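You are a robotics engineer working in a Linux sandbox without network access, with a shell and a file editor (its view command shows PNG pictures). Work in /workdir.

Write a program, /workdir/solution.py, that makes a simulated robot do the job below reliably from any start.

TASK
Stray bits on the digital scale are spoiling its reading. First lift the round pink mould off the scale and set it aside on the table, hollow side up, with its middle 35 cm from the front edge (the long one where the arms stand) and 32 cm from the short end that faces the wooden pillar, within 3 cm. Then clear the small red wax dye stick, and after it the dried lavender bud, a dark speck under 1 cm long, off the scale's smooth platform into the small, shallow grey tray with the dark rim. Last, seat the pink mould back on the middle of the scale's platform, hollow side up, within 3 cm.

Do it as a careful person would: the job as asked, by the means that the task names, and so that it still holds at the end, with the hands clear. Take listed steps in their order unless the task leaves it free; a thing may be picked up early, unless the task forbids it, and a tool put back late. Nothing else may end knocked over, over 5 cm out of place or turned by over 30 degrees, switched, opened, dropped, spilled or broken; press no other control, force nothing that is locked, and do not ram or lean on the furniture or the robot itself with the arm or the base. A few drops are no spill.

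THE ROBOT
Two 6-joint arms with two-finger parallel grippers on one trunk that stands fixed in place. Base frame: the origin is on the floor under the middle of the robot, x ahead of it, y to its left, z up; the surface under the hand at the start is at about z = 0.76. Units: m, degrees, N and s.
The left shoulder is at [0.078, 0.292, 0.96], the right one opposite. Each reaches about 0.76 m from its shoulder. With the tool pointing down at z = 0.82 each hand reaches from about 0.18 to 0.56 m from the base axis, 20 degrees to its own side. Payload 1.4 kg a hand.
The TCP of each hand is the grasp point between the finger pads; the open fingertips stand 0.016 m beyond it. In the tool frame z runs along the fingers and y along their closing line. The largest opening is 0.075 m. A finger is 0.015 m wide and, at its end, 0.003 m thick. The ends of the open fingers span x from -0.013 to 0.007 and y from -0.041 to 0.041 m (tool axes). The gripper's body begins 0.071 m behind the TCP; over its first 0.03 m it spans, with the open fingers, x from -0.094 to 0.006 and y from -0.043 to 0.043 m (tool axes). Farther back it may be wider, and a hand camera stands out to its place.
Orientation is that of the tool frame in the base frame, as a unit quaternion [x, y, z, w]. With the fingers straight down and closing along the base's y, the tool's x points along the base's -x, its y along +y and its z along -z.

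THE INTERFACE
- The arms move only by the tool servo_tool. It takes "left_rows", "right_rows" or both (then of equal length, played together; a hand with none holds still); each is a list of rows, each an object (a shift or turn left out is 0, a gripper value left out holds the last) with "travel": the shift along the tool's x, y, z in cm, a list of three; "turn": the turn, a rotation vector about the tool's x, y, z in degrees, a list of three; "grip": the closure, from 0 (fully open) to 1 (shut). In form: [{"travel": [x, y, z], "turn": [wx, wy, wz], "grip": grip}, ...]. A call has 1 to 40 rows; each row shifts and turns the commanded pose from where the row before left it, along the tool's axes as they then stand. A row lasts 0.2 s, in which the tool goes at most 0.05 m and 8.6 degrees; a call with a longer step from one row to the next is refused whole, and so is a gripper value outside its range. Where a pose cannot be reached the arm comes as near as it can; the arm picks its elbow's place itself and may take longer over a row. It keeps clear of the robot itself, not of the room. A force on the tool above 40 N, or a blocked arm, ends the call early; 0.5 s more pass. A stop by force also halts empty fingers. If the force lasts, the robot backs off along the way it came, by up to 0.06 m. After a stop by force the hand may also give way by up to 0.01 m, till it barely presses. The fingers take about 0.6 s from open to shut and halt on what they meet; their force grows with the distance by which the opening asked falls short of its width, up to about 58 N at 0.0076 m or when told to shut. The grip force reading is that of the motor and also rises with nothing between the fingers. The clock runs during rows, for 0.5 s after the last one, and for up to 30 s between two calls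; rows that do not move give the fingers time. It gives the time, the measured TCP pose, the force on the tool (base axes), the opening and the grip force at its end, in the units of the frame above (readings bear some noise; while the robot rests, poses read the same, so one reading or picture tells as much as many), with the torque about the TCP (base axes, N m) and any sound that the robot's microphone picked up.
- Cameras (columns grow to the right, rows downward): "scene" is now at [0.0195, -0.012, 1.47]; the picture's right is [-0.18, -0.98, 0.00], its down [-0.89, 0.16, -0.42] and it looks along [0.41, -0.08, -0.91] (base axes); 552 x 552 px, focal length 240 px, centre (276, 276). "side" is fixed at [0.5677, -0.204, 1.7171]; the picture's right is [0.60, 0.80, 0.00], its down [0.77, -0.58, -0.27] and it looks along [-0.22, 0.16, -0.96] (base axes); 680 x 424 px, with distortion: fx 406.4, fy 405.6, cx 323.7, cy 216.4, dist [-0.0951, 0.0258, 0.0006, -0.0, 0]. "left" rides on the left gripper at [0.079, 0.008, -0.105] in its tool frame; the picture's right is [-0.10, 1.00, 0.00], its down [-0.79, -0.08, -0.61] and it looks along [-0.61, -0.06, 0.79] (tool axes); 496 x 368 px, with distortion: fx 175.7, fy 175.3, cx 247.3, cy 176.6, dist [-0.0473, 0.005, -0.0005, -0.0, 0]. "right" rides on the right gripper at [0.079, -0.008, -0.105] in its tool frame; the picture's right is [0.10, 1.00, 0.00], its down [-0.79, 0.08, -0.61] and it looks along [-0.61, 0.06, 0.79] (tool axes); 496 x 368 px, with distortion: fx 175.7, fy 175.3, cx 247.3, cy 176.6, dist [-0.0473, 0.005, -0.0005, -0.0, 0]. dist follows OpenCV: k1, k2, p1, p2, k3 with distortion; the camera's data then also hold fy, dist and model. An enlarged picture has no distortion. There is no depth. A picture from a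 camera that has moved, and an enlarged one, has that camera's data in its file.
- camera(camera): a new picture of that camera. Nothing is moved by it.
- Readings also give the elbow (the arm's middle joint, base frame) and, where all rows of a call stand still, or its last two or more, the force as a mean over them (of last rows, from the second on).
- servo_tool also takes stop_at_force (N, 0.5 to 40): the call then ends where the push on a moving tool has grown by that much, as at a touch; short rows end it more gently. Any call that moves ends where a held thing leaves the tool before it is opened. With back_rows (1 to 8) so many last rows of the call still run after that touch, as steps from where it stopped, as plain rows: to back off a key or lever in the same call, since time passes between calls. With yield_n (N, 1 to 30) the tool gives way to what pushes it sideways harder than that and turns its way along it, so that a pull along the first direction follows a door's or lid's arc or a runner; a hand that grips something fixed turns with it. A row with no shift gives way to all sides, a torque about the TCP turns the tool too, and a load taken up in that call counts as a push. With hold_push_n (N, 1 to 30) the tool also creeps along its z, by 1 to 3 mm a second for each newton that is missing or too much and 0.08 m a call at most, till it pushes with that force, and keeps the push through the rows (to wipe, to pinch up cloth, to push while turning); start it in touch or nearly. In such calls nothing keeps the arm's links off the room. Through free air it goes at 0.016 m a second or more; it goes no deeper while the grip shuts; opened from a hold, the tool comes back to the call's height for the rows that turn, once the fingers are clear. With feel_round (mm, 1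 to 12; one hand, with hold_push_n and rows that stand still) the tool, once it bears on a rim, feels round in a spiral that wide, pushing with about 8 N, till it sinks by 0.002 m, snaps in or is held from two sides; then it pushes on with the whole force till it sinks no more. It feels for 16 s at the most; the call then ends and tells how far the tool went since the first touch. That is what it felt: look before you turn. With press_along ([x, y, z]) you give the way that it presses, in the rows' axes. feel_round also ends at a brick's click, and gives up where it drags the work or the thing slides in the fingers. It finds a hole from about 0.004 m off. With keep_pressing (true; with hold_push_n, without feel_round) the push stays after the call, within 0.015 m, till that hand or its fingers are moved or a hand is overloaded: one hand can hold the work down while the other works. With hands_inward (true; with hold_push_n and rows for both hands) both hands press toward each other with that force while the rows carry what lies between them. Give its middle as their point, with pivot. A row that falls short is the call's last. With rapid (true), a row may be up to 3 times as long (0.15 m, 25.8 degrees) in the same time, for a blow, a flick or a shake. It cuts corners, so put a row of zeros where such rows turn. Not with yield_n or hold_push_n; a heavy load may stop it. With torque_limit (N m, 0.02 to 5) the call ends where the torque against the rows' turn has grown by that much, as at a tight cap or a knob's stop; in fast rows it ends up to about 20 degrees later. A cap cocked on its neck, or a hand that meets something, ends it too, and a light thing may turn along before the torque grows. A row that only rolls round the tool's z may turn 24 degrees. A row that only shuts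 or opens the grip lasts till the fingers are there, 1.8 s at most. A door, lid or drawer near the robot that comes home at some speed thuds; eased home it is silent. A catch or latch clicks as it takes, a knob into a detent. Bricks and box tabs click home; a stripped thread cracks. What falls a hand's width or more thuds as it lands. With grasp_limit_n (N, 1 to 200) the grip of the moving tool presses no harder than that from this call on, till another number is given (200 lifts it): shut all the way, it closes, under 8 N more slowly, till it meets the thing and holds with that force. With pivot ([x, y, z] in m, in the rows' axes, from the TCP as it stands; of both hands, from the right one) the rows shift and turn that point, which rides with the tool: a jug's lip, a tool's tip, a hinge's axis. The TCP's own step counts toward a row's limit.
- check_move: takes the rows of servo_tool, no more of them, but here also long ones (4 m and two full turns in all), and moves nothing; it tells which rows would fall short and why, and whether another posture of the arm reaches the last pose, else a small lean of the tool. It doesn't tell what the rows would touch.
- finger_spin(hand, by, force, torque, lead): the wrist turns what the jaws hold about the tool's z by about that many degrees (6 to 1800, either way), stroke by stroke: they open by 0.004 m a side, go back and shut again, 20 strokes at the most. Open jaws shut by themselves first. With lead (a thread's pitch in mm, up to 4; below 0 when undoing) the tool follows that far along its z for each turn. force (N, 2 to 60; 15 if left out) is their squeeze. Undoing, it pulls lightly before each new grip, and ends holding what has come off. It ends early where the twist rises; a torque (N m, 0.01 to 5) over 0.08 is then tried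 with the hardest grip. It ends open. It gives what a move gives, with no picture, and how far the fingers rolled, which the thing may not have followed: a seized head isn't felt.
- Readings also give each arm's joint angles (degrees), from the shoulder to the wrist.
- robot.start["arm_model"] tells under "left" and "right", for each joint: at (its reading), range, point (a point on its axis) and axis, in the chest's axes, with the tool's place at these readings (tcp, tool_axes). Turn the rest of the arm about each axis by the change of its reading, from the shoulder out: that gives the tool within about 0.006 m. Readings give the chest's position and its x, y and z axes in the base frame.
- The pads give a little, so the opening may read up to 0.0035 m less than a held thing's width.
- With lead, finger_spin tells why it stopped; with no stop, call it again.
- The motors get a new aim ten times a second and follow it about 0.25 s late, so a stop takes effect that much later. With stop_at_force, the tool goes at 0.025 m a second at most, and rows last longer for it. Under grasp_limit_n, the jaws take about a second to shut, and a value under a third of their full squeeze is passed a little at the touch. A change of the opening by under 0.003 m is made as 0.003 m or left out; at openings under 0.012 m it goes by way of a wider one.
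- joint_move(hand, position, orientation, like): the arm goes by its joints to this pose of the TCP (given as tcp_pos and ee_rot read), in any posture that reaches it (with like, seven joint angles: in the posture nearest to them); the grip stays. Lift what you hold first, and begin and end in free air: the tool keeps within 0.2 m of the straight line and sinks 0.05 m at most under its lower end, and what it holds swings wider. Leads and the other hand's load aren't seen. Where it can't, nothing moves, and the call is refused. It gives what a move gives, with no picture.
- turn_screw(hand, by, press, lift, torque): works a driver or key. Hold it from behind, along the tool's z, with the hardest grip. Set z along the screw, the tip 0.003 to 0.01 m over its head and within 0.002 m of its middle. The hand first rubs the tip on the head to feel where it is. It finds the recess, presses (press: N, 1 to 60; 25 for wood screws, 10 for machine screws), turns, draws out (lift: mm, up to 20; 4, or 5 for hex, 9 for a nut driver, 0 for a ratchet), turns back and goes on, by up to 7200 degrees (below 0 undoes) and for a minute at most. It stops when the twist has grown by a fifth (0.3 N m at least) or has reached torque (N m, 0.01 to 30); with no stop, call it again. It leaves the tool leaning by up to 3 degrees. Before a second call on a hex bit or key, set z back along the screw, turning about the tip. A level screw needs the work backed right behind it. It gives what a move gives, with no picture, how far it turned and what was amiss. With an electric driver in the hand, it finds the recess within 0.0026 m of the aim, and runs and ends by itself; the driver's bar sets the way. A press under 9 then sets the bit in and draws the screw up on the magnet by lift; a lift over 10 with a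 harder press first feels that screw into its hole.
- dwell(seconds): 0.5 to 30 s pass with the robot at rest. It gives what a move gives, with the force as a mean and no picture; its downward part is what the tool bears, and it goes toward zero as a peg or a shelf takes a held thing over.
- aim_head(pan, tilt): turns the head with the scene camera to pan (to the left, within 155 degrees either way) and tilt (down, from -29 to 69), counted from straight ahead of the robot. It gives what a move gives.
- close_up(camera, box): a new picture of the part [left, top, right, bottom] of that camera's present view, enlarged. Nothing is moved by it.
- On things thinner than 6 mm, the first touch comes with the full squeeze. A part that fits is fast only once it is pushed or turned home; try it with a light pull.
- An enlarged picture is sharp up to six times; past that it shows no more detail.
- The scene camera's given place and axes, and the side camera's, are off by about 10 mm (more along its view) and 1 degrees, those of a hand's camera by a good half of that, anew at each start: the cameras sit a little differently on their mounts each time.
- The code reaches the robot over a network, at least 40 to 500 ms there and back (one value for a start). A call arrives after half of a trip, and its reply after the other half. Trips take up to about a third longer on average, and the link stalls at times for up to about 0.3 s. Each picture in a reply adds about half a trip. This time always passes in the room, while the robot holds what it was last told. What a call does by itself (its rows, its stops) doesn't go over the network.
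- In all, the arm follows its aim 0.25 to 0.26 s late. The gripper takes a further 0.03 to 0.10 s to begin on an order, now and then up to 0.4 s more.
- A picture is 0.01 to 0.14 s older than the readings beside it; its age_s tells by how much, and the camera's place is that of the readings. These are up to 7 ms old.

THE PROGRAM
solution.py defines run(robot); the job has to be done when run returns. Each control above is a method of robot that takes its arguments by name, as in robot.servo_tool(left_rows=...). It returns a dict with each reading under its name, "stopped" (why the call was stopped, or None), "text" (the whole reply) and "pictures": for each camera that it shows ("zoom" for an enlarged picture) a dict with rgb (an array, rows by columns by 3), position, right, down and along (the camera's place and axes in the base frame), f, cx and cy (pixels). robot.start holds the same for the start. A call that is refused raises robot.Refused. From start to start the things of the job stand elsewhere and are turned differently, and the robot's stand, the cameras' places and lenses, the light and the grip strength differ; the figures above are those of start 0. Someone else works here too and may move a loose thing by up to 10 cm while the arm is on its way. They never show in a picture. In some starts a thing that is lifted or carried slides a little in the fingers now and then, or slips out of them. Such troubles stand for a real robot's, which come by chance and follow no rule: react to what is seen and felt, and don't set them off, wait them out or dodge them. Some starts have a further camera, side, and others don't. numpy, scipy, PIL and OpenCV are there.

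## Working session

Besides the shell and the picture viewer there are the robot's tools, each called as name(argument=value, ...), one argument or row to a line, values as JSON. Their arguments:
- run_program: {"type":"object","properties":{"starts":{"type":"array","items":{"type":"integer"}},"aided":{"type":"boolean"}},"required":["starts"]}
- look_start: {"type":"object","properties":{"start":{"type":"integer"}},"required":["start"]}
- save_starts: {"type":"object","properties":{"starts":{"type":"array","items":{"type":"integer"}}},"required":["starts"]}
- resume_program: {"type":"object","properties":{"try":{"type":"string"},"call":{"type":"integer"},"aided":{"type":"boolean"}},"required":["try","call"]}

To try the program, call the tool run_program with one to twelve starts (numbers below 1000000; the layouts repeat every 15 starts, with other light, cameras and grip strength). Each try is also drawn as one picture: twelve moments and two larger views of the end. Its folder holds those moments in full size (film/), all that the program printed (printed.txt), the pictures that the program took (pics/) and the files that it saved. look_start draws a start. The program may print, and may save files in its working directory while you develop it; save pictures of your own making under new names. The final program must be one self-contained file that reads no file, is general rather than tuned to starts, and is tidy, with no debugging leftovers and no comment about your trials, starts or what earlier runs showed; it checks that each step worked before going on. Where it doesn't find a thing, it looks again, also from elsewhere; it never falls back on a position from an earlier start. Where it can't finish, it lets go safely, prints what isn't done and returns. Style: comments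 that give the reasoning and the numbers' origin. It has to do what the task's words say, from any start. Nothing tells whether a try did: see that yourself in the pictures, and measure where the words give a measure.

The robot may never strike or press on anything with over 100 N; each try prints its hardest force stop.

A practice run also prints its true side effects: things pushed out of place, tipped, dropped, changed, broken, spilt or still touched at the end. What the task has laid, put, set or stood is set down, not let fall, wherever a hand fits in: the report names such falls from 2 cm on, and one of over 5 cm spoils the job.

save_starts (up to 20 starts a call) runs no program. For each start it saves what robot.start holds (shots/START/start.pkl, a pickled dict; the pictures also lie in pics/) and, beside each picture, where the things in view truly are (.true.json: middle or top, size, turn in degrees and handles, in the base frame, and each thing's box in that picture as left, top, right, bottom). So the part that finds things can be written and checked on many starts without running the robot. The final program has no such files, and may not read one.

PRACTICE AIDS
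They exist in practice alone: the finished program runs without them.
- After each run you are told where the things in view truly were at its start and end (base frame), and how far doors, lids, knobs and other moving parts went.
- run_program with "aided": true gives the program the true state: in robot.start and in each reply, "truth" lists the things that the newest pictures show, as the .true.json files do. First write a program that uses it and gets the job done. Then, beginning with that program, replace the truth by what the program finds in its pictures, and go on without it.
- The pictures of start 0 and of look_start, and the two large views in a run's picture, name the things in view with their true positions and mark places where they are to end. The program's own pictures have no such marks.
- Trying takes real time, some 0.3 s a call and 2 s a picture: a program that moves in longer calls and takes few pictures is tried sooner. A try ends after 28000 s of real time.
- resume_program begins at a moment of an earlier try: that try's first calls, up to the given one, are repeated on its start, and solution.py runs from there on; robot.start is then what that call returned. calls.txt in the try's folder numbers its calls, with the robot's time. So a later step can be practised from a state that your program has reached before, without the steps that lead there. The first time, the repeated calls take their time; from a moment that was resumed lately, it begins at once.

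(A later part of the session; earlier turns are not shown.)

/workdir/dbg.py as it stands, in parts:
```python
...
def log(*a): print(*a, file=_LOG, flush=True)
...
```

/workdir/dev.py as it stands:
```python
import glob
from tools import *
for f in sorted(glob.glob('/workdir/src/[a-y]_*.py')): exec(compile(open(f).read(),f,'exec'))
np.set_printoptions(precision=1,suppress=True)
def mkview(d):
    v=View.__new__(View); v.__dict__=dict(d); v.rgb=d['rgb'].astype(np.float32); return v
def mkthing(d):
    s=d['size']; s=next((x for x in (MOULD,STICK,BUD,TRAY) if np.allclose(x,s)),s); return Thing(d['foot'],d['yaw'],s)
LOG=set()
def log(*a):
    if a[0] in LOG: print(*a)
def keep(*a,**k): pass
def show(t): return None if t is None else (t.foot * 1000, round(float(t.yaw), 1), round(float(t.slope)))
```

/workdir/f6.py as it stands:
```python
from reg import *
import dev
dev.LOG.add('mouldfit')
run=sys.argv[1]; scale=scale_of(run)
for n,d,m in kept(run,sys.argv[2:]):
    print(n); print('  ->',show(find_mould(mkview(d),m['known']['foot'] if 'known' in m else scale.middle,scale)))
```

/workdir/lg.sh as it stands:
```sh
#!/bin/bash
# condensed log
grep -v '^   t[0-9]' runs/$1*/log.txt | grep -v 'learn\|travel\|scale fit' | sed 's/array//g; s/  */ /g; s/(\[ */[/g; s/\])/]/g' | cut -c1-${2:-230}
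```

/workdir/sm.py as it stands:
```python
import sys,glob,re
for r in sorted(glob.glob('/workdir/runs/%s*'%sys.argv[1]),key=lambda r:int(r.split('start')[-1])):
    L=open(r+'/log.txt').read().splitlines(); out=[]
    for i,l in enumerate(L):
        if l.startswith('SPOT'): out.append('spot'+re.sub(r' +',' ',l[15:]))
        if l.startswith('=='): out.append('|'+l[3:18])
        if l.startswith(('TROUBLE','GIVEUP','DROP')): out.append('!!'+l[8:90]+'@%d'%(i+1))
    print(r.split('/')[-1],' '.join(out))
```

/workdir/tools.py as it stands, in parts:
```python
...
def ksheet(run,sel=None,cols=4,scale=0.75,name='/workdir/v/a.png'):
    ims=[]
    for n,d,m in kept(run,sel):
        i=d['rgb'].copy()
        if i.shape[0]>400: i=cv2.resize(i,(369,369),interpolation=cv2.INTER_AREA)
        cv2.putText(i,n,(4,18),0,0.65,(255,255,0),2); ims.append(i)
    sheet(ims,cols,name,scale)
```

run_program(
  starts=[30,31,32,33,34,35,36,37,38,39,40,41],
)

```text
start 30: the program ran to its end; ended at 303 s after 181 calls; force stops 0; side effects: none; picture: runs/023_start30/film.png
truly, at the start (base frame, m): seven-petal silicone mould middle [0.4, 0.158, 0.812], turned -90.0 degrees; white desk top top [0.39, -0.2, 0.76], turned -90.0 degrees; wax dye stick middle [0.425, 0.063, 0.807], turned -90.0 degrees; small weighing tray top [0.415, -0.13, 0.763], turned -130.0 degrees; scale platform top [0.4, 0.118, 0.801], turned -90.0 degrees; tare button middle [0.35, 0.004, 0.783], slid to -0.0 (shut 0.0, open 0.002); digital scale middle [0.4, 0.103, 0.78], turned 0.0 degrees; small weighing tray middle [0.415, -0.13, 0.766], turned -130.0 degrees; scale power button middle [0.456, 0.005, 0.784], slid to -0.0 (shut 0.0, open 0.002); lockable drawer middle [0.344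, -0.016, 0.64], slid to 0.0 (shut 0.0, open 0.33); blue hand fan rotor middle [0.659, -0.165, 0.803], turned to 0.0 degrees (shut 0.0, open 360.0); steel tray middle [0.625, 0.235, 0.769], turned -90.0 degrees; blue hand fan middle [0.661, -0.204, 0.792], turned -87.0 degrees; blue hand fan button middle [0.662, -0.213, 0.808], slid to -0.0 (shut 0.0, open 0.002); modelling tool middle [0.669, -0.029, 0.77], turned -84.0 degrees; wax rose middle [0.55, 0.415, 0.775], turned -90.0 degrees
truly, at the end (base frame, m): seven-petal silicone mould middle [0.402, 0.119, 0.812], turned -85.0 degrees; white desk top top [0.39, -0.2, 0.76], turned -90.0 degrees; wax dye stick middle [0.41, -0.135, 0.77], turned -124.0 degrees; small weighing tray top [0.413, -0.13, 0.763], turned -128.0 degrees; dried lavender bud middle [0.393, -0.099, 0.765], turned -126.0 degrees; scale platform top [0.4, 0.118, 0.801], turned -90.0 degrees; wax rose middle [0.55, 0.415, 0.775], turned -90.0 degrees; wax blossom middle [0.485, 0.661, 0.767], turned -95.0 degrees; wax star middle [0.536, 0.656, 0.765], turned -93.0 degrees; digital scale middle [0.4, 0.103, 0.78], turned 0.0 degrees; wax medallion middle [0.536, 0.71, 0.766], turned -99.0 degrees; wax bear middle [0.588, 0.662, 0.77], turned -79.0 degrees; drawer key middle [0.671, 0.466, 0.762], turned -70.0 degrees; small weighing tray middle [0.413, -0.13, 0.766], turned -128.0 degrees; large fresh five-petal wax flower middle [0.65, 0.285, 0.778], turned -90.0 degrees; five-petal silicone mould middle [0.65, 0.285, 0.777], turned -90.0 degrees
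truly, parts that move: tare button slides from 0 (shut) to 2 (open) mm: -0 at the start, -0 to -0 on the way, -0 at the end; scale power button slides from 0 (shut) to 2 (open) mm: -0 at the start, -0 to -0 on the way, -0 at the end; lockable drawer slides from 0 (shut) to 330 (open) mm: 0 at the start, 0 to 0 on the way, 0 at the end; blue hand fan rotor turns from 0 (shut) to 360 (open) degrees: 0 at the start, 0 to 0 on the way, 0 at the end; blue hand fan button slides from 0 (shut) to 2 (open) mm: -0 at the start, -0 to -0 on the way, -0 at the end; black hand fan rotor turns from 0 (shut) to 360 (open) degrees: 0 at the start, 0 to 0 on the way, 0 at the end; black hand fan button slides from 0 (shut) to 2 (open) mm: -0 at the start, -0 to -0 on the way, -0 at the end
All is done.

start 31: the program ran to its end; ended at 248 s after 176 calls; force stops 0; side effects: none; picture: runs/023_start31/film.png
truly, at the start (base frame, m): seven-petal silicone mould middle [0.35, 0.108, 0.812], turned -90.0 degrees; white desk top top [0.34, -0.25, 0.76], turned -90.0 degrees; wax dye stick middle [0.375, 0.013, 0.807], turned -90.0 degrees; small weighing tray top [0.258, -0.11, 0.763], turned -86.0 degrees; scale platform top [0.35, 0.068, 0.801], turned -90.0 degrees; digital scale middle [0.35, 0.052, 0.78], turned 0.0 degrees; tare button middle [0.3, -0.046, 0.783], slid to -0.0 (shut 0.0, open 0.002); scale power button middle [0.406, -0.045, 0.784], slid to -0.0 (shut 0.0, open 0.002); small weighing tray middle [0.258, -0.11, 0.766], turned -86.0 degrees; steel tray middle [0.575, 0.185, 0.769], turned -90.0 degrees; large fresh five-petal wax flower middle [0.6, 0.235, 0.778], turned -90.0 degrees; five-petal silicone mould middle [0.6, 0.235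, 0.777], turned -90.0 degrees; wax rose middle [0.5, 0.365, 0.775], turned -90.0 degrees; wax dye stick middle [0.643, 0.003, 0.77], turned -87.0 degrees; blue hand fan middle [0.611, -0.254, 0.792], turned -87.0 degrees; modelling tool middle [0.619, -0.079, 0.77], turned -84.0 degrees
truly, at the end (base frame, m): seven-petal silicone mould middle [0.353, 0.067, 0.812], turned -92.0 degrees; white desk top top [0.34, -0.25, 0.76], turned -90.0 degrees; wax dye stick middle [0.261, -0.103, 0.77], turned -82.0 degrees; small weighing tray top [0.256, -0.11, 0.763], turned -86.0 degrees; dried lavender bud middle [0.291, -0.128, 0.765], turned -87.0 degrees; scale platform top [0.35, 0.068, 0.801], turned -90.0 degrees; wax rose middle [0.5, 0.365, 0.775], turned -90.0 degrees; wax blossom middle [0.435, 0.611, 0.767], turned -95.0 degrees; wax pumpkin middle [0.432, 0.649, 0.771], turned -102.0 degrees; wax star middle [0.486, 0.606, 0.765], turned -93.0 degrees; wax medallion middle [0.487, 0.66, 0.766], turned -99.0 degrees; wax bear middle [0.538, 0.612, 0.77], turned -79.0 degrees; wax peony middle [0.536, 0.653, 0.77], turned -110.0 degrees; drawer key middle [0.621, 0.415, 0.762], turned -70.0 degrees; small weighing tray middle [0.256, -0.11, 0.766], turned -86.0 degrees; wax leaf middle [0.436, 0.738, 0.765], turned -103.0 degrees
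truly, parts that move: tare button slides from 0 (shut) to 2 (open) mm: -0 at the start, -0 to -0 on the way, -0 at the end; scale power button slides from 0 (shut) to 2 (open) mm: -0 at the start, -0 to -0 on the way, -0 at the end; black hand fan rotor turns from 0 (shut) to 360 (open) degrees: 0 at the start, 0 to 0 on the way, 0 at the end; black hand fan button slides from 0 (shut) to 2 (open) mm: -0 at the start, -0 to -0 on the way, -0 at the end; blue hand fan button slides from 0 (shut) to 2 (open) mm: -0 at the start, -0 to -0 on the way, -0 at the end
All is done.

start 32: the program ran to its end; ended at 301 s after 210 calls; force stops 0; side effects: none; picture: runs/023_start32/film.png
truly, at the start (base frame, m): seven-petal silicone mould middle [0.4, 0.158, 0.812], turned -90.0 degrees; white desk top top [0.39, -0.2, 0.76], turned -90.0 degrees; wax dye stick middle [0.425, 0.063, 0.807], turned -90.0 degrees; small weighing tray top [0.483, -0.177, 0.763], turned -145.0 degrees; scale platform top [0.4, 0.118, 0.801], turned -90.0 degrees; digital scale middle [0.4, 0.102, 0.78], turned 0.0 degrees; small weighing tray middle [0.483, -0.177, 0.766], turned -145.0 degrees; tare button middle [0.35, 0.004, 0.783], slid to -0.0 (shut 0.0, open 0.002); scale power button middle [0.456, 0.005, 0.784], slid to -0.0 (shut 0.0, open 0.002); blue hand fan rotor middle [0.659, -0.165, 0.803], turned to 0.0 degrees (shut 0.0, open 360.0); blue hand fan button middle [0.661, -0.213, 0.808], slid to -0.0 (shut 0.0, open 0.002); blue hand fan middle [0.661, -0.204, 0.792], turned -87.0 degrees; lockable drawer middle [0.344, -0.017, 0.64], slid to 0.0 (shut 0.0, open 0.33); small five-petal silicone mould middle [0.659, -0.308, 0.798], turned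 -90.0 degrees; stick box middle [0.659, -0.277, 0.775], turned -90.0 degrees; black hand fan button middle [0.702, -0.203, 0.829], slid to -0.0 (shut 0.0, open 0.002)
truly, at the end (base frame, m): seven-petal silicone mould middle [0.403, 0.121, 0.812], turned -44.0 degrees; white desk top top [0.39, -0.2, 0.76], turned -90.0 degrees; wax dye stick middle [0.482, -0.179, 0.77], turned -140.0 degrees; small weighing tray top [0.477, -0.183, 0.763], turned -145.0 degrees; dried lavender bud middle [0.479, -0.213, 0.765], turned 124.0 degrees; scale platform top [0.4, 0.118, 0.801], turned -90.0 degrees; wax rose middle [0.55, 0.415, 0.775], turned -90.0 degrees; wax blossom middle [0.485, 0.661, 0.767], turned -95.0 degrees; wax pumpkin middle [0.482, 0.699, 0.771], turned -102.0 degrees; wax star middle [0.536, 0.656, 0.765], turned -93.0 degrees; wax daisy middle [0.486, 0.741, 0.765], turned -84.0 degrees; digital scale middle [0.4, 0.103, 0.78], turned 0.0 degrees; wax medallion middle [0.537, 0.71, 0.766], turned -99.0 degrees; wax bear middle [0.588, 0.662, 0.77], turned -79.0 degrees; drawer key middle [0.672, 0.465, 0.762], turned -70.0 degrees; small weighing tray middle [0.477, -0.183, 0.766], turned -145.0 degrees
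truly, parts that move: tare button slides from 0 (shut) to 2 (open) mm: -0 at the start, -0 to -0 on the way, -0 at the end; scale power button slides from 0 (shut) to 2 (open) mm: -0 at the start, -0 to -0 on the way, -0 at the end; blue hand fan rotor turns from 0 (shut) to 360 (open) degrees: 0 at the start, 0 to 0 on the way, 0 at the end; blue hand fan button slides from 0 (shut) to 2 (open) mm: -0 at the start, -0 to -0 on the way, -0 at the end; lockable drawer slides from 0 (shut) to 330 (open) mm: 0 at the start, 0 to 0 on the way, 0 at the end; black hand fan button slides from 0 (shut) to 2 (open) mm: -0 at the start, -0 to -0 on the way, -0 at the end; black hand fan rotor turns from 0 (shut) to 360 (open) degrees: 0 at the start, 0 to 0 on the way, 0 at the end
Looking again, as the mould is not where it was.
All is done.

start 33: the program ran to its end; ended at 260 s after 173 calls; force stops 0; side effects: none; picture: runs/023_start33/film.png
truly, at the start (base frame, m): seven-petal silicone mould middle [0.35, 0.158, 0.812], turned -90.0 degrees; white desk top top [0.34, -0.2, 0.76], turned -90.0 degrees; wax dye stick middle [0.375, 0.063, 0.807], turned -90.0 degrees; small weighing tray top [0.456, -0.185, 0.763], turned -153.0 degrees; scale platform top [0.35, 0.118, 0.801], turned -90.0 degrees; digital scale middle [0.35, 0.102, 0.78], turned 0.0 degrees; scale power button middle [0.406, 0.005, 0.784], slid to -0.0 (shut 0.0, open 0.002); tare button middle [0.3, 0.004, 0.783], slid to -0.0 (shut 0.0, open 0.002); small weighing tray middle [0.456, -0.185, 0.766], turned -153.0 degrees; steel tray middle [0.575, 0.235, 0.769], turned -90.0 degrees; large fresh five-petal wax flower middle [0.6, 0.285, 0.778], turned -90.0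 degrees; five-petal silicone mould middle [0.6, 0.285, 0.777], turned -90.0 degrees; wax dye stick middle [0.643, 0.053, 0.77], turned -87.0 degrees; wax rose middle [0.5, 0.415, 0.775], turned -90.0 degrees; blue hand fan rotor middle [0.609, -0.165, 0.803], turned to 0.0 degrees (shut 0.0, open 360.0); blue hand fan middle [0.611, -0.204, 0.792], turned -87.0 degrees
truly, at the end (base frame, m): seven-petal silicone mould middle [0.352, 0.12, 0.812], turned -92.0 degrees; white desk top top [0.34, -0.2, 0.76], turned -90.0 degrees; wax dye stick middle [0.455, -0.191, 0.77], turned -162.0 degrees; small weighing tray top [0.449, -0.188, 0.763], turned -151.0 degrees; dried lavender bud middle [0.42, -0.171, 0.765], turned -62.0 degrees; scale platform top [0.35, 0.118, 0.801], turned -90.0 degrees; wax rose middle [0.5, 0.415, 0.775], turned -90.0 degrees; wax blossom middle [0.435, 0.661, 0.767], turned -95.0 degrees; wax star middle [0.486, 0.656, 0.765], turned -93.0 degrees; wax pumpkin middle [0.432, 0.699, 0.771], turned -102.0 degrees; drawer key middle [0.622, 0.465, 0.762], turned -70.0 degrees; wax bear middle [0.538, 0.662, 0.77], turned -79.0 degrees; wax medallion middle [0.487, 0.71, 0.766], turned -99.0 degrees; wax daisy middle [0.436, 0.741, 0.765], turned -84.0 degrees; large fresh five-petal wax flower middle [0.6, 0.285, 0.778], turned -90.0 degrees; five-petal silicone mould middle [0.6, 0.285, 0.777], turned -90.0 degrees
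truly, parts that move: scale power button slides from 0 (shut) to 2 (open) mm: -0 at the start, -0 to -0 on the way, -0 at the end; tare button slides from 0 (shut) to 2 (open) mm: -0 at the start, -0 to -0 on the way, -0 at the end; blue hand fan rotor turns from 0 (shut) to 360 (open) degrees: 0 at the start, 0 to 0 on the way, 0 at the end; black hand fan rotor turns from 0 (shut) to 360 (open) degrees: 0 at the start, 0 to 0 on the way, 0 at the end; black hand fan button slides from 0 (shut) to 2 (open) mm: -0 at the start, -0 to -0 on the way, -0 at the end
All is done.

start 34: the program ran to its end; ended at 292 s after 174 calls; force stops 0; side effects: none; picture: runs/023_start34/film.png
truly, at the start (base frame, m): seven-petal silicone mould middle [0.4, 0.058, 0.812], turned -90.0 degrees; white desk top top [0.39, -0.3, 0.76], turned -90.0 degrees; wax dye stick middle [0.425, -0.037, 0.807], turned -90.0 degrees; small weighing tray top [0.299, -0.262, 0.763], turned 137.0 degrees; scale platform top [0.4, 0.018, 0.801], turned -90.0 degrees; small weighing tray middle [0.299, -0.262, 0.766], turned 137.0 degrees; wax blossom middle [0.485, 0.561, 0.767], turned -95.0 degrees; tare button middle [0.35, -0.096, 0.783], slid to -0.0 (shut 0.0, open 0.002); wax pumpkin middle [0.482, 0.599, 0.771], turned -102.0 degrees; wax star middle [0.536, 0.556, 0.765], turned -93.0 degrees; wax rose middle [0.55, 0.315, 0.775], turned -90.0 degrees; wax daisy middle [0.486, 0.641, 0.765], turned -84.0 degrees; wax medallion middle [0.537, 0.61, 0.766], turned -99.0 degrees; wax bear middle [0.588, 0.562, 0.77], turned -79.0 degrees; small wax daisy middle [0.529, 0.649, 0.765], turned -96.0 degrees; wax peony middle [0.586, 0.603, 0.77], turned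 -110.0 degrees
truly, at the end (base frame, m): seven-petal silicone mould middle [0.403, 0.018, 0.812], turned -92.0 degrees; white desk top top [0.39, -0.3, 0.76], turned -90.0 degrees; wax dye stick middle [0.306, -0.267, 0.77], turned -47.0 degrees; small weighing tray top [0.299, -0.268, 0.763], turned 137.0 degrees; dried lavender bud middle [0.3, -0.234, 0.765], turned 138.0 degrees; scale platform top [0.4, 0.018, 0.801], turned -90.0 degrees; small weighing tray middle [0.299, -0.268, 0.766], turned 137.0 degrees; wax blossom middle [0.485, 0.561, 0.767], turned -95.0 degrees; wax pumpkin middle [0.482, 0.599, 0.771], turned -102.0 degrees; wax star middle [0.536, 0.556, 0.765], turned -93.0 degrees; wax daisy middle [0.486, 0.641, 0.765], turned -84.0 degrees; wax rose middle [0.55, 0.315, 0.775], turned -90.0 degrees; wax medallion middle [0.537, 0.61, 0.766], turned -99.0 degrees; wax leaf middle [0.486, 0.688, 0.765], turned -103.0 degrees; small wax daisy middle [0.529, 0.649, 0.765], turned -96.0 degrees; wax bear middle [0.588, 0.562, 0.77], turned -79.0 degrees
truly, parts that move: tare button slides from 0 (shut) to 2 (open) mm: -0 at the start, -0 to -0 on the way, -0 at the end; lockable drawer slides from 0 (shut) to 330 (open) mm: 0 at the start, 0 to 0 on the way, 0 at the end; scale power button slides from 0 (shut) to 2 (open) mm: -0 at the start, -0 to -0 on the way, -0 at the end; blue hand fan rotor turns from 0 (shut) to 360 (open) degrees: 0 at the start, 0 to 0 on the way, 0 at the end; black hand fan rotor turns from 0 (shut) to 360 (open) degrees: 0 at the start, 0 to 0 on the way, 0 at the end; blue hand fan button slides from 0 (shut) to 2 (open) mm: -0 at the start, -0 to -0 on the way, -0 at the end
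All is done.

start 35: the program ran to its end; ended at 295 s after 192 calls; force stops 0; side effects: none; picture: runs/023_start35/film.png
truly, at the start (base frame, m): seven-petal silicone mould middle [0.4, 0.108, 0.812], turned -90.0 degrees; white desk top top [0.39, -0.25, 0.76], turned -90.0 degrees; wax dye stick middle [0.425, 0.013, 0.807], turned -90.0 degrees; small weighing tray top [0.309, -0.225, 0.763], turned 80.0 degrees; scale platform top [0.4, 0.068, 0.801], turned -90.0 degrees; tare button middle [0.35, -0.046, 0.783], slid to -0.0 (shut 0.0, open 0.002); small weighing tray middle [0.309, -0.225, 0.766], turned 80.0 degrees; scale power button middle [0.456, -0.045, 0.784], slid to -0.0 (shut 0.0, open 0.002); digital scale middle [0.4, 0.052, 0.78], turned 0.0 degrees; lockable drawer middle [0.344, -0.067, 0.64], slid to 0.0 (shut 0.0, open 0.33); wax blossom middle [0.485, 0.611, 0.767], turned -95.0 degrees; wax rose middle [0.55, 0.365, 0.775], turned -90.0 degrees; wax pumpkin middle [0.482, 0.649, 0.771], turned -102.0 degrees; wax star middle [0.536, 0.606, 0.765], turned -93.0 degrees; wax daisy middle [0.486, 0.691, 0.765], turned -84.0 degrees; blue hand fan rotor middle [0.659, -0.215, 0.803], turned to 0.0 degrees (shut 0.0, open 360.0)
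truly, at the end (base frame, m): seven-petal silicone mould middle [0.403, 0.069, 0.812], turned -92.0 degrees; white desk top top [0.39, -0.25, 0.76], turned -90.0 degrees; wax dye stick middle [0.316, -0.222, 0.77], turned -100.0 degrees; small weighing tray top [0.308, -0.227, 0.763], turned 80.0 degrees; dried lavender bud middle [0.278, -0.237, 0.765], turned 82.0 degrees; scale platform top [0.4, 0.068, 0.801], turned -90.0 degrees; small weighing tray middle [0.308, -0.227, 0.766], turned 80.0 degrees; wax blossom middle [0.485, 0.611, 0.767], turned -95.0 degrees; wax rose middle [0.55, 0.365, 0.775], turned -90.0 degrees; wax pumpkin middle [0.482, 0.649, 0.771], turned -102.0 degrees; wax star middle [0.536, 0.606, 0.765], turned -93.0 degrees; wax daisy middle [0.486, 0.691, 0.765], turned -84.0 degrees; wax medallion middle [0.537, 0.66, 0.766], turned -99.0 degrees; wax bear middle [0.588, 0.612, 0.77], turned -79.0 degrees; small wax daisy middle [0.529, 0.699, 0.765], turned -96.0 degrees; wax leaf middle [0.486, 0.738, 0.765], turned -103.0 degrees
truly, parts that move: tare button slides from 0 (shut) to 2 (open) mm: -0 at the start, -0 to -0 on the way, -0 at the end; scale power button slides from 0 (shut) to 2 (open) mm: -0 at the start, -0 to -0 on the way, -0 at the end; lockable drawer slides from 0 (shut) to 330 (open) mm: 0 at the start, 0 to 0 on the way, 0 at the end; blue hand fan rotor turns from 0 (shut) to 360 (open) degrees: 0 at the start, 0 to 0 on the way, 0 at the end; black hand fan rotor turns from 0 (shut) to 360 (open) degrees: 0 at the start, 0 to 0 on the way, 0 at the end
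All is done.

start 36: the program ran to its end; ended at 253 s after 180 calls; force stops 0; side effects: none; picture: runs/023_start36/film.png
truly, at the start (base frame, m): seven-petal silicone mould middle [0.35, 0.158, 0.812], turned -90.0 degrees; white desk top top [0.34, -0.2, 0.76], turned -90.0 degrees; wax dye stick middle [0.375, 0.063, 0.807], turned -90.0 degrees; small weighing tray top [0.381, -0.177, 0.763], turned -140.0 degrees; scale platform top [0.35, 0.118, 0.801], turned -90.0 degrees; digital scale middle [0.35, 0.102, 0.78], turned 0.0 degrees; small weighing tray middle [0.381, -0.177, 0.766], turned -140.0 degrees; tare button middle [0.3, 0.004, 0.783], slid to -0.0 (shut 0.0, open 0.002); scale power button middle [0.406, 0.005, 0.784], slid to -0.0 (shut 0.0, open 0.002); blue hand fan rotor middle [0.609, -0.165, 0.803], turned to 0.0 degrees (shut 0.0, open 360.0); blue hand fan middle [0.611, -0.204, 0.792], turned -87.0 degrees; steel tray middle [0.575, 0.235, 0.769], turned -90.0 degrees; black hand fan rotor middle [0.662, -0.159, 0.844], turned to 0.0 degrees (shut 0.0, open 360.0); black hand fan middle [0.651, -0.208, 0.831], turned -103.0 degrees; large fresh five-petal wax flower middle [0.6, 0.285, 0.778], turned -90.0 degrees; modelling tool middle [0.619, -0.029, 0.77], turned -84.0 degrees
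truly, at the end (base frame, m): seven-petal silicone mould middle [0.353, 0.121, 0.812], turned -92.0 degrees; white desk top top [0.34, -0.2, 0.76], turned -90.0 degrees; wax dye stick middle [0.377, -0.186, 0.77], turned -141.0 degrees; small weighing tray top [0.369, -0.185, 0.763], turned -142.0 degrees; dried lavender bud middle [0.362, -0.207, 0.765], turned 129.0 degrees; scale platform top [0.351, 0.118, 0.801], turned -90.0 degrees; wax rose middle [0.5, 0.415, 0.775], turned -90.0 degrees; wax blossom middle [0.435, 0.661, 0.767], turned -95.0 degrees; wax pumpkin middle [0.432, 0.699, 0.771], turned -102.0 degrees; wax star middle [0.486, 0.656, 0.765], turned -93.0 degrees; small weighing tray middle [0.369, -0.185, 0.766], turned -142.0 degrees; drawer key middle [0.622, 0.465, 0.762], turned -70.0 degrees; wax bear middle [0.538, 0.662, 0.77], turned -79.0 degrees; wax medallion middle [0.487, 0.71, 0.766], turned -99.0 degrees; wax daisy middle [0.436, 0.741, 0.765], turned -84.0 degrees; large fresh five-petal wax flower middle [0.6, 0.285, 0.778], turned -90.0 degrees
truly, parts that move: tare button slides from 0 (shut) to 2 (open) mm: -0 at the start, -0 to -0 on the way, -0 at the end; scale power button slides from 0 (shut) to 2 (open) mm: -0 at the start, -0 to -0 on the way, -0 at the end; blue hand fan rotor turns from 0 (shut) to 360 (open) degrees: 0 at the start, 0 to 0 on the way, 0 at the end; black hand fan rotor turns from 0 (shut) to 360 (open) degrees: 0 at the start, 0 to 0 on the way, 0 at the end; black hand fan button slides from 0 (shut) to 2 (open) mm: -0 at the start, -0 to -0 on the way, -0 at the end
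All is done.

start 37: the program ran to its end; ended at 269 s after 173 calls; force stops 0; side effects: none; picture: runs/023_start37/film.png
truly, at the start (base frame, m): seven-petal silicone mould middle [0.4, 0.108, 0.812], turned -90.0 degrees; white desk top top [0.39, -0.25, 0.76], turned -90.0 degrees; wax dye stick middle [0.425, 0.013, 0.807], turned -90.0 degrees; small weighing tray top [0.453, -0.275, 0.763], turned 77.0 degrees; scale platform top [0.4, 0.068, 0.801], turned -90.0 degrees; small weighing tray middle [0.453, -0.275, 0.766], turned 77.0 degrees; tare button middle [0.35, -0.046, 0.783], slid to -0.0 (shut 0.0, open 0.002); scale power button middle [0.456, -0.045, 0.784], slid to -0.0 (shut 0.0, open 0.002); blue hand fan rotor middle [0.659, -0.215, 0.803], turned to 0.0 degrees (shut 0.0, open 360.0); blue hand fan middle [0.661, -0.254, 0.792], turned -87.0 degrees; digital scale middle [0.4, 0.052, 0.78], turned 0.0 degrees; lockable drawer middle [0.344, -0.067, 0.64], slid to 0.0 (shut 0.0, open 0.33); stick box middle [0.659, -0.327, 0.775], turned -90.0 degrees; small five-petal silicone mould middle [0.659, -0.358, 0.798], turned -90.0 degrees; slotted basket middle [0.681, -0.288, 0.795], turned -90.0 degrees; black hand fan middle [0.701, -0.258, 0.831], turned -103.0 degrees
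truly, at the end (base frame, m): seven-petal silicone mould middle [0.404, 0.071, 0.812], turned -88.0 degrees; white desk top top [0.39, -0.25, 0.76], turned -90.0 degrees; wax dye stick middle [0.455, -0.269, 0.77], turned -104.0 degrees; small weighing tray top [0.447, -0.275, 0.763], turned 76.0 degrees; dried lavender bud middle [0.41, -0.278, 0.765], turned 78.0 degrees; scale platform top [0.4, 0.068, 0.801], turned -90.0 degrees; wax blossom middle [0.485, 0.611, 0.767], turned -95.0 degrees; wax rose middle [0.55, 0.365, 0.775], turned -90.0 degrees; wax pumpkin middle [0.482, 0.649, 0.771], turned -102.0 degrees; small weighing tray middle [0.447, -0.275, 0.766], turned 76.0 degrees; wax star middle [0.536, 0.606, 0.765], turned -93.0 degrees; wax daisy middle [0.486, 0.691, 0.765], turned -84.0 degrees; wax medallion middle [0.537, 0.66, 0.766], turned -99.0 degrees; wax bear middle [0.588, 0.612, 0.77], turned -79.0 degrees; small wax daisy middle [0.529, 0.699, 0.765], turned -96.0 degrees; wax leaf middle [0.486, 0.738, 0.765], turned -103.0 degrees
truly, parts that move: tare button slides from 0 (shut) to 2 (open) mm: -0 at the start, -0 to -0 on the way, -0 at the end; scale power button slides from 0 (shut) to 2 (open) mm: -0 at the start, -0 to -0 on the way, -0 at the end; blue hand fan rotor turns from 0 (shut) to 360 (open) degrees: 0 at the start, 0 to 0 on the way, 0 at the end; lockable drawer slides from 0 (shut) to 330 (open) mm: 0 at the start, 0 to 0 on the way, 0 at the end; black hand fan rotor turns from 0 (shut) to 360 (open) degrees: 0 at the start, 0 to 0 on the way, 0 at the end; black hand fan button slides from 0 (shut) to 2 (open) mm: -0 at the start, -0 to -0 on the way, -0 at the end; blue hand fan button slides from 0 (shut) to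 2 (open) mm: -0 at the start, -0 to -0 on the way, -0 at the end
All is done.

start 38: the program ran to its end; ended at 289 s after 171 calls; force stops 0; side effects: none; picture: runs/023_start38/film.png
truly, at the start (base frame, m): seven-petal silicone mould middle [0.45, 0.058, 0.812], turned -90.0 degrees; white desk top top [0.44, -0.3, 0.76], turned -90.0 degrees; wax dye stick middle [0.475, -0.037, 0.807], turned -90.0 degrees; small weighing tray top [0.475, -0.217, 0.763], turned 143.0 degrees; scale platform top [0.45, 0.018, 0.801], turned -90.0 degrees; tare button middle [0.4, -0.096, 0.783], slid to -0.0 (shut 0.0, open 0.002); small weighing tray middle [0.475, -0.217, 0.766], turned 143.0 degrees; scale power button middle [0.506, -0.095, 0.784], slid to -0.0 (shut 0.0, open 0.002); wax blossom middle [0.535, 0.561, 0.767], turned -95.0 degrees; wax pumpkin middle [0.532, 0.599, 0.771], turned -102.0 degrees; digital scale middle [0.45, 0.002, 0.78], turned 0.0 degrees; wax star middle [0.586, 0.556, 0.765], turned -93.0 degrees; wax daisy middle [0.536, 0.641, 0.765], turned -84.0 degrees; wax medallion middle [0.587, 0.61, 0.766], turned -99.0 degrees; lockable drawer middle [0.394, -0.117, 0.64], slid to 0.0 (shut 0.0, open 0.33); wax rose middle [0.6, 0.315, 0.775], turned -90.0 degrees
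truly, at the end (base frame, m): seven-petal silicone mould middle [0.452, 0.017, 0.812], turned -93.0 degrees; white desk top top [0.44, -0.3, 0.76], turned -90.0 degrees; wax dye stick middle [0.478, -0.215, 0.77], turned -36.0 degrees; small weighing tray top [0.473, -0.216, 0.763], turned 142.0 degrees; dried lavender bud middle [0.439, -0.232, 0.765], turned -129.0 degrees; scale platform top [0.45, 0.018, 0.801], turned -90.0 degrees; wax blossom middle [0.535, 0.561, 0.767], turned -95.0 degrees; wax pumpkin middle [0.532, 0.599, 0.771], turned -102.0 degrees; wax star middle [0.586, 0.556, 0.765], turned -93.0 degrees; wax daisy middle [0.536, 0.641, 0.765], turned -84.0 degrees; wax rose middle [0.6, 0.315, 0.775], turned -90.0 degrees; wax medallion middle [0.587, 0.61, 0.766], turned -99.0 degrees; small weighing tray middle [0.473, -0.216, 0.766], turned 142.0 degrees; wax leaf middle [0.536, 0.688, 0.765], turned -103.0 degrees; drawer lock middle [0.246, -0.12, 0.712], turned to -0.0 degrees (shut 0.0, open 90.0); small wax daisy middle [0.579, 0.649, 0.765], turned -96.0 degrees
truly, parts that move: tare button slides from 0 (shut) to 2 (open) mm: -0 at the start, -0 to -0 on the way, -0 at the end; scale power button slides from 0 (shut) to 2 (open) mm: -0 at the start, -0 to -0 on the way, -0 at the end; lockable drawer slides from 0 (shut) to 330 (open) mm: 0 at the start, 0 to 0 on the way, 0 at the end; drawer lock turns from 0 (shut) to 90 (open) degrees: -0 at the start, -0 to -0 on the way, -0 at the end; blue hand fan rotor turns from 0 (shut) to 360 (open) degrees: 0 at the start, 0 to 0 on the way, 0 at the end; blue hand fan button slides from 0 (shut) to 2 (open) mm: -0 at the start, -0 to -0 on the way, -0 at the end; black hand fan rotor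 turns from 0 (shut) to 360 (open) degrees: 0 at the start, 0 to 0 on the way, 0 at the end
All is done.

start 39: the program ran to its end; ended at 292 s after 177 calls; force stops 0; side effects: none; picture: runs/023_start39/film.png
truly, at the start (base frame, m): seven-petal silicone mould middle [0.45, 0.108, 0.812], turned -90.0 degrees; white desk top top [0.44, -0.25, 0.76], turned -90.0 degrees; wax dye stick middle [0.475, 0.013, 0.807], turned -90.0 degrees; small weighing tray top [0.459, -0.277, 0.763], turned -100.0 degrees; scale platform top [0.45, 0.068, 0.801], turned -90.0 degrees; tare button middle [0.4, -0.046, 0.783], slid to -0.0 (shut 0.0, open 0.002); small weighing tray middle [0.459, -0.277, 0.766], turned -100.0 degrees; wax blossom middle [0.535, 0.611, 0.767], turned -95.0 degrees; scale power button middle [0.506, -0.045, 0.784], slid to -0.0 (shut 0.0, open 0.002); wax pumpkin middle [0.532, 0.649, 0.771], turned -102.0 degrees; wax rose middle [0.6, 0.365, 0.775], turned -90.0 degrees; wax star middle [0.586, 0.606, 0.765], turned -93.0 degrees; digital scale middle [0.45, 0.052, 0.78], turned 0.0 degrees; wax daisy middle [0.536, 0.691, 0.765], turned -84.0 degrees; wax medallion middle [0.587, 0.66, 0.766], turned -99.0 degrees; lockable drawer middle [0.394, -0.067, 0.64], slid to 0.0 (shut 0.0, open 0.33)
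truly, at the end (base frame, m): seven-petal silicone mould middle [0.457, 0.07, 0.812], turned -92.0 degrees; white desk top top [0.44, -0.25, 0.76], turned -90.0 degrees; wax dye stick middle [0.46, -0.275, 0.77], turned -98.0 degrees; small weighing tray top [0.452, -0.28, 0.763], turned -101.0 degrees; dried lavender bud middle [0.415, -0.286, 0.765], turned 80.0 degrees; scale platform top [0.451, 0.068, 0.801], turned -90.0 degrees; small weighing tray middle [0.452, -0.28, 0.766], turned -101.0 degrees; wax rose middle [0.6, 0.365, 0.775], turned -90.0 degrees; wax pumpkin middle [0.532, 0.649, 0.771], turned -102.0 degrees; wax daisy middle [0.536, 0.691, 0.765], turned -84.0 degrees; wax medallion middle [0.587, 0.66, 0.766], turned -99.0 degrees; wax bear middle [0.638, 0.612, 0.77], turned -79.0 degrees; wax leaf middle [0.536, 0.738, 0.765], turned -103.0 degrees; small wax daisy middle [0.579, 0.699, 0.765], turned -96.0 degrees; wax peony middle [0.636, 0.653, 0.77], turned -110.0 degrees; drawer lock middle [0.246, -0.07, 0.712], turned to -0.0 degrees (shut 0.0, open 90.0)
truly, parts that move: tare button slides from 0 (shut) to 2 (open) mm: -0 at the start, -0 to -0 on the way, -0 at the end; scale power button slides from 0 (shut) to 2 (open) mm: -0 at the start, -0 to -0 on the way, -0 at the end; lockable drawer slides from 0 (shut) to 330 (open) mm: 0 at the start, 0 to 0 on the way, 0 at the end; blue hand fan rotor turns from 0 (shut) to 360 (open) degrees: 0 at the start, 0 to 0 on the way, 0 at the end; black hand fan rotor turns from 0 (shut) to 360 (open) degrees: 0 at the start, 0 to 0 on the way, 0 at the end; drawer lock turns from 0 (shut) to 90 (open) degrees: -0 at the start, -0 to -0 on the way, -0 at the end
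All is done.

start 40: the program ran to its end; ended at 235 s after 176 calls; force stops 0; side effects: none; picture: runs/023_start40/film.png
truly, at the start (base frame, m): seven-petal silicone mould middle [0.4, 0.108, 0.812], turned -90.0 degrees; white desk top top [0.39, -0.25, 0.76], turned -90.0 degrees; wax dye stick middle [0.425, 0.013, 0.807], turned -90.0 degrees; small weighing tray top [0.442, -0.253, 0.763], turned -63.0 degrees; scale platform top [0.4, 0.068, 0.801], turned -90.0 degrees; tare button middle [0.35, -0.046, 0.783], slid to -0.0 (shut 0.0, open 0.002); scale power button middle [0.456, -0.045, 0.784], slid to -0.0 (shut 0.0, open 0.002); small weighing tray middle [0.442, -0.253, 0.766], turned -63.0 degrees; digital scale middle [0.4, 0.052, 0.78], turned 0.0 degrees; lockable drawer middle [0.344, -0.067, 0.64], slid to 0.0 (shut 0.0, open 0.33); wax blossom middle [0.485, 0.611, 0.767], turned -95.0 degrees; wax rose middle [0.55, 0.365, 0.775], turned -90.0 degrees; wax pumpkin middle [0.482, 0.649, 0.771], turned -102.0 degrees; wax star middle [0.536, 0.606, 0.765], turned -93.0 degrees; wax daisy middle [0.486, 0.691, 0.765], turned -84.0 degrees; blue hand fan rotor middle [0.659, -0.215, 0.803], turned to 0.0 degrees (shut 0.0, open 360.0)
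truly, at the end (base frame, m): seven-petal silicone mould middle [0.404, 0.069, 0.812], turned -88.0 degrees; white desk top top [0.39, -0.25, 0.76], turned -90.0 degrees; wax dye stick middle [0.444, -0.257, 0.77], turned -63.0 degrees; small weighing tray top [0.436, -0.256, 0.763], turned -63.0 degrees; dried lavender bud middle [0.399, -0.262, 0.765], turned -65.0 degrees; scale platform top [0.4, 0.068, 0.801], turned -90.0 degrees; wax blossom middle [0.485, 0.611, 0.767], turned -95.0 degrees; wax rose middle [0.55, 0.365, 0.775], turned -90.0 degrees; wax pumpkin middle [0.482, 0.649, 0.771], turned -102.0 degrees; small weighing tray middle [0.436, -0.256, 0.766], turned -63.0 degrees; wax star middle [0.536, 0.606, 0.765], turned -93.0 degrees; wax daisy middle [0.486, 0.691, 0.765], turned -84.0 degrees; wax medallion middle [0.537, 0.66, 0.766], turned -99.0 degrees; wax bear middle [0.588, 0.612, 0.77], turned -79.0 degrees; small wax daisy middle [0.529, 0.699, 0.765], turned -96.0 degrees; wax leaf middle [0.486, 0.738, 0.765], turned -103.0 degrees
truly, parts that move: tare button slides from 0 (shut) to 2 (open) mm: -0 at the start, -0 to -0 on the way, -0 at the end; scale power button slides from 0 (shut) to 2 (open) mm: -0 at the start, -0 to -0 on the way, -0 at the end; lockable drawer slides from 0 (shut) to 330 (open) mm: 0 at the start, 0 to 0 on the way, 0 at the end; blue hand fan rotor turns from 0 (shut) to 360 (open) degrees: 0 at the start, 0 to 0 on the way, 0 at the end; black hand fan rotor turns from 0 (shut) to 360 (open) degrees: 0 at the start, 0 to 0 on the way, 0 at the end; black hand fan button slides from 0 (shut) to 2 (open) mm: -0 at the start, -0 to -0 on the way, -0 at the end
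All is done.

start 41: the program ran to its end; ended at 275 s after 180 calls; force stops 0; side effects: none; picture: runs/023_start41/film.png
truly, at the start (base frame, m): seven-petal silicone mould middle [0.4, 0.108, 0.812], turned -90.0 degrees; white desk top top [0.39, -0.25, 0.76], turned -90.0 degrees; wax dye stick middle [0.425, 0.013, 0.807], turned -90.0 degrees; small weighing tray top [0.26, -0.143, 0.763], turned 51.0 degrees; scale platform top [0.4, 0.068, 0.801], turned -90.0 degrees; digital scale middle [0.4, 0.052, 0.78], turned 0.0 degrees; small weighing tray middle [0.26, -0.143, 0.766], turned 51.0 degrees; tare button middle [0.35, -0.046, 0.783], slid to -0.0 (shut 0.0, open 0.002); scale power button middle [0.456, -0.045, 0.784], slid to -0.0 (shut 0.0, open 0.002); steel tray middle [0.625, 0.185, 0.769], turned -90.0 degrees; wax rose middle [0.55, 0.365, 0.775], turned -90.0 degrees; large fresh five-petal wax flower middle [0.65, 0.235, 0.778], turned -90.0 degrees; five-petal silicone mould middle [0.65, 0.235, 0.777], turned -90.0 degrees; lockable drawer middle [0.344, -0.067, 0.64], slid to 0.0 (shut 0.0, open 0.33); wax dye stick middle [0.693, 0.003, 0.77], turned -87.0 degrees; blue hand fan rotor middle [0.659, -0.215, 0.803], turned to 0.0 degrees (shut 0.0, open 360.0)
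truly, at the end (base frame, m): seven-petal silicone mould middle [0.402, 0.069, 0.812], turned -91.0 degrees; white desk top top [0.39, -0.25, 0.76], turned -90.0 degrees; wax dye stick middle [0.267, -0.151, 0.77], turned 52.0 degrees; small weighing tray top [0.258, -0.147, 0.763], turned 52.0 degrees; dried lavender bud middle [0.233, -0.124, 0.765], turned -128.0 degrees; scale platform top [0.4, 0.068, 0.801], turned -90.0 degrees; wax blossom middle [0.485, 0.611, 0.767], turned -95.0 degrees; wax rose middle [0.55, 0.365, 0.775], turned -90.0 degrees; wax pumpkin middle [0.482, 0.649, 0.771], turned -102.0 degrees; wax star middle [0.536, 0.606, 0.765], turned -93.0 degrees; small weighing tray middle [0.258, -0.147, 0.766], turned 52.0 degrees; wax daisy middle [0.486, 0.691, 0.765], turned -84.0 degrees; wax medallion middle [0.537, 0.66, 0.766], turned -99.0 degrees; wax bear middle [0.588, 0.612, 0.77], turned -79.0 degrees; small wax daisy middle [0.529, 0.699, 0.765], turned -96.0 degrees; wax leaf middle [0.486, 0.738, 0.765], turned -103.0 degrees
truly, parts that move: tare button slides from 0 (shut) to 2 (open) mm: -0 at the start, -0 to -0 on the way, -0 at the end; scale power button slides from 0 (shut) to 2 (open) mm: -0 at the start, -0 to -0 on the way, -0 at the end; lockable drawer slides from 0 (shut) to 330 (open) mm: 0 at the start, 0 to 0 on the way, 0 at the end; blue hand fan rotor turns from 0 (shut) to 360 (open) degrees: 0 at the start, 0 to 0 on the way, 0 at the end; black hand fan rotor turns from 0 (shut) to 360 (open) degrees: 0 at the start, 0 to 0 on the way, 0 at the end; black hand fan button slides from 0 (shut) to 2 (open) mm: -0 at the start, -0 to -0 on the way, -0 at the end
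All is done.
```

```bash
cd /workdir && python sm.py 023 | cut -c1-200; python - <<'E'
import glob,re,numpy as np
for r in sorted(glob.glob('runs/023*')):
    T=[np.array(list(map(float,re.findall(r'-?\d+\.?\d*',l.split("'tray'")[1].split(')),')[0])[:4]))) for l in open(r+'/log.txt') if l.startswith('SURVEY') and "'tray'" in l]
    print(r[-7:],[np.round(b[:2]-a[:2],1).tolist() for a,b in zip(T,T[1:])])
E
./lg.sh 023_start32 170 | grep -v neighbour | sed -n 5,22p
```

```text
023_start30 spot [ 124.7 -192.2 -41. ] |set the mould a |clear the stick |clear the bud i |seat the mould  |see that stick 
023_start31 spot [ 123.4 -192.4 -41. ] |set the mould a |clear the stick |clear the bud i |seat the mould  |see that stick 
023_start32 spot [ 130. -192. -41.] |set the mould a !!the mould is not where it was@58 |clear the stick |clear the bud i |seat the mould  |see that stick 
023_start33 spot [ 130. -190. -41.] |set the mould a |clear the stick |clear the bud i |seat the mould  |see that stick 
023_start34 spot [ 132. -190. -41.] |set the mould a |clear the stick |clear the bud i |seat the mould  |see that stick 
023_start35 spot [ 126.7 -192.2 -41. ] |set the mould a |clear the stick |clear the bud i |seat the mould  |see that stick 
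023_start36 spot [ 132. -190. -41.] |set the mould a |clear the stick |clear the bud i |seat the mould  |see that stick 
023_start37 spot [ 130. -190. -41.] |set the mould a |clear the stick |clear the bud i |seat the mould  |see that stick 
023_start38 spot [ 128. -190. -41.] |set the mould a |clear the stick |clear the bud i |seat the mould  |see that stick 
023_start39 spot [ 132. -190. -41.] |set the mould a |clear the stick |clear the bud i |seat the mould  |see that stick 
023_start40 spot [ 126.7 -192.2 -41. ] |set the mould a |clear the stick |clear the bud i |seat the mould  |see that stick 
023_start41 spot [ 130. -190. -41.] |set the mould a |clear the stick |clear the bud i |seat the mould  |see that stick 
start30 [[0.1, 0.0], [0.2, -0.4], [-2.2, 0.3], [-0.2, -0.1]]
start31 [[0.0, 0.0], [0.2, -1.1], [-2.1, 1.2], [0.0, 0.1]]
start32 [[0.0, 0.1], [0.0, 0.0], [-1.6, -2.9], [-3.9, -2.6], [0.0, 0.2]]
start33 [[0.0, 0.0], [-0.1, 0.1], [-7.3, -2.8], [0.0, 0.0]]
start34 [[0.0, 0.1], [2.7, -3.5], [-2.8, -2.9], [-0.1, 0.1]]
start35 [[0.0, 0.0], [-1.1, -3.2], [-0.2, 0.9], [-0.1, 0.0]]
start36 [[0.0, 0.0], [-2.9, -2.2], [-8.6, -6.0], [-0.1, 0.0]]
start37 [[-0.1, 1.0], [0.2, -1.9], [-7.1, 0.1], [0.5, 1.4]]
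start38 [[-0.4, -0.5], [-2.0, 1.7], [-0.2, -1.0], [0.1, 0.2]]
start39 [[-0.1, -0.2], [2.9, -2.5], [-9.1, 1.0], [0.3, -1.6]]
start40 [[0.0, -0.1], [0.4, 0.0], [-6.5, -3.0], [0.0, 0.0]]
start41 [[0.0, 0.1], [-1.7, -3.8], [0.0, -0.7], [0.0, 0.1]]
front [-218. -0. 0.]
front [-220. -0. 0.]
SPOT from scale [ 130. -192. -41.]
== set the mould aside
 choose mould cost 15 [522.9 -72.1 766. ] yaw 26 15
 choose mould cost 12 [397.2 159.6 807. ] yaw 54 27
 inspect mould ([396.3, 164.1, 804.3], 0.0) was ([399.1, 162.1, 801. ], 0.0)
 choose mould cost 28 [397. 163.3 807. ] yaw 84 33
 inspect mould ([398.1, 162. , 802.9], 0.0) was ([397.2, 165.3, 801. ], 0.0)
 inspect mould ([397.7, 162.6, 800.2], 0.0) was ([398.2, 163.2, 801. ], 0.0)
 inspect mould None was ([397.6, 161.7, 801. ], 0.0)
TROUBLE the mould is not where it was
SURVEY {'tray': ([475.8, -173.6, 760. ], -55.1), 'mould': ([399.1, 162.1, 801. ], 0.0), 'stick': ([430.6, 96.3, 801. ], 167.7), 'bud': ([357.5, 71.5, 801. ], 87.4)} marks
 choose mould cost 15 [522.9 -72.1 766. ] yaw 26 15
 choose mould cost 34 [397.2 161.8 807. ] yaw 9 33
 inspect mould ([397.9, 162.7, 804.5], 0.0) was ([399.1, 162.1, 801. ], 0.0)
 inspect mould ([397. , 163.1, 800.8], 0.0) was ([398.9, 162.7, 801. ], 0.0)
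 inspect mould ([398.9, 163.9, 800.8], 0.0) was ([396.8, 163.1, 801. ], 0.0)
```

```bash
cd /workdir && grep -n "set down" runs/023_start36/log.txt; n=$(grep -n "set down" runs/023_start36/log.txt | sed -n 3p | cut -d: -f1); sed -n "$((n-12)),$((n+3))p" runs/023_start36/log.txt | sed 's/array//g; s/  */ /g' | cut -c1-200; grep -h "set down" runs/023*/log.txt | awk '{printf "%s ", $NF} NR%4==0 {print ""}' ; python f6.py 023_start32 009 010 011;  python -c "
from tools import *
ksheet('023_start32',['006','007','008','009','010','011','012','013'],4,0.75)"
```

```text
69: set down True [-0.5 -0.  -1.9]
118: set down True [ 0.6  0.1 -1.8]
171: set down True [ 0.3  1.3 -3.8]
220: set down True [0.3 1.3 0.2]
 t175 n2 tip [ 315.1 -141.8 795.9] yaw -50 tilt 3.0 roll -0.3 lag [-4.8 -0.8 -4.8] el 120 Fz -2.5 gap 2.5 10.9 
 t176 n4 tip [ 349.2 -187. 796.6] yaw -49 tilt 3.3 roll 0.3 lag [-1.4 -1.2 0.7] el 116 Fz 0.6 gap 2.5 10.6 
 t178 n2 tip [ 353. -185.5 784.6] yaw -49 tilt 3.3 roll 0.3 lag [ 1.6 -0.5 3.7] el 116 Fz 1.7 gap 2.5 10.6 
 t178 n2 tip [ 352.5 -184.9 774. ] yaw -49 tilt 3.4 roll 0.4 lag [2.6 0.2 3.8] el 118 Fz 1.3 gap 2.5 10.6 
 t179 n1 tip [ 350.3 -186.3 768.3] yaw -49 tilt 3.1 roll -0.0 lag [ 1.5 -0.7 3.3] el 118 Fz 3.1 gap 2.5 10.2 
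 t180 n1 tip [ 350.8 -185.3 766.1] yaw -49 tilt 3.1 roll 0.2 lag [ 1.9 -0. 4.1] el 118 Fz 1.3 gap 2.5 10.5 
 t181 n1 tip [ 350.7 -185.7 762.5] yaw -49 tilt 3.1 roll -0.0 lag [ 2. -0.2 3.5] el 118 Fz 2.0 gap 2.5 10.8 
 t182 n1 tip [ 351. -185.5 759.8] yaw -49 tilt 3.1 roll 0.1 lag [2.3 0. 3.8] el 118 Fz 1.6 gap 2.5 10.9 
 t183 n1 tip [ 351. -185. 759.3] yaw -49 tilt 3.1 roll 0.1 lag [2.6 0.7 6.3] el 118 Fz 3.8 gap 2.5 10.3 
 t183 n1 tip [ 350.8 -185.4 759.1] yaw -49 tilt 3.1 roll 0.2 lag [2.4 0.3 9.1] el 118 Fz 5.6 gap 2.5 10.1 
 t184 n1 tip [ 350.9 -185.1 758.6] yaw -49 tilt 3.0 roll 0.2 lag [ 2.5 0.6 11.7] el 118 Fz 7.7 gap 2.5 10.7 
 t185 n1 tip [ 350.8 -184.5 759.5] yaw -49 tilt 3.0 roll 0.4 lag [2.4 1.2 4.7] el 118 Fz 3.6 gap 2.5 10.4 
 set down True [ 0.3 1.3 -3.8]
 t186 n1 tip [ 350. -184.9 758.3] yaw -49 tilt 2.7 roll 0.1 lag [1.6 0.8 3.5] el 118 Fz 1.6 gap 12.5 0.1 
 t187 n4 tip [ 343.9 -186.2 787.7] yaw -49 tilt 2.0 roll -1.3 lag [-4.4 -0.4 -5.3] el 116 Fz -1.9 gap 12.5 0.2 
 t188 n1 tip [ 344.6 -186.3 796.8] yaw -49 tilt 2.2 roll -1.1 lag [-3.6 -0.5 -4.8] el 116 Fz -2.2 gap 12.5 0.0 
-3.6] -1.5] ] 0.9] 
-2.6] 1.3] -0.3] 0.7] 
-4.2] -3.9] -1.5] 0.3] 
-1.6] 1.3] -0.4] -0.3] 
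-2.6] -2.4] 0.4] 0.8] 
-1.4] -0.9] ] 0.4] 
-1.9] -1.8] -3.8] 0.2] 
-1.9] -1.2] -0.1] 1.4] 
-1.8] -1.4] -0.5] ] 
-3.4] -3.6] 0.3] 0.3] 
-1.7] -2.9] ] 1.7] 
-3.7] -3.8] 0.3] 0.8] 
009_around
mouldfit [398.2 162.1 801.5] slope 0 mis 0.31 off 0.5 shade 0.52 True
  -> (array([398.2, 162.1, 801.5]), 0.0, 0)
010_mould
mouldfit [397.7 162.7 800.1] slope 0 mis 0.23 off 0.9 shade 0.56 True
  -> (array([397.7, 162.7, 800.1]), 0.0, 0)
011_around
mouldfit [398.  162.4 801.3] slope 0 mis 0.34 off 0.3 shade 0.57 True
  -> (array([398. , 162.4, 801.3]), 0.0, 0)
```

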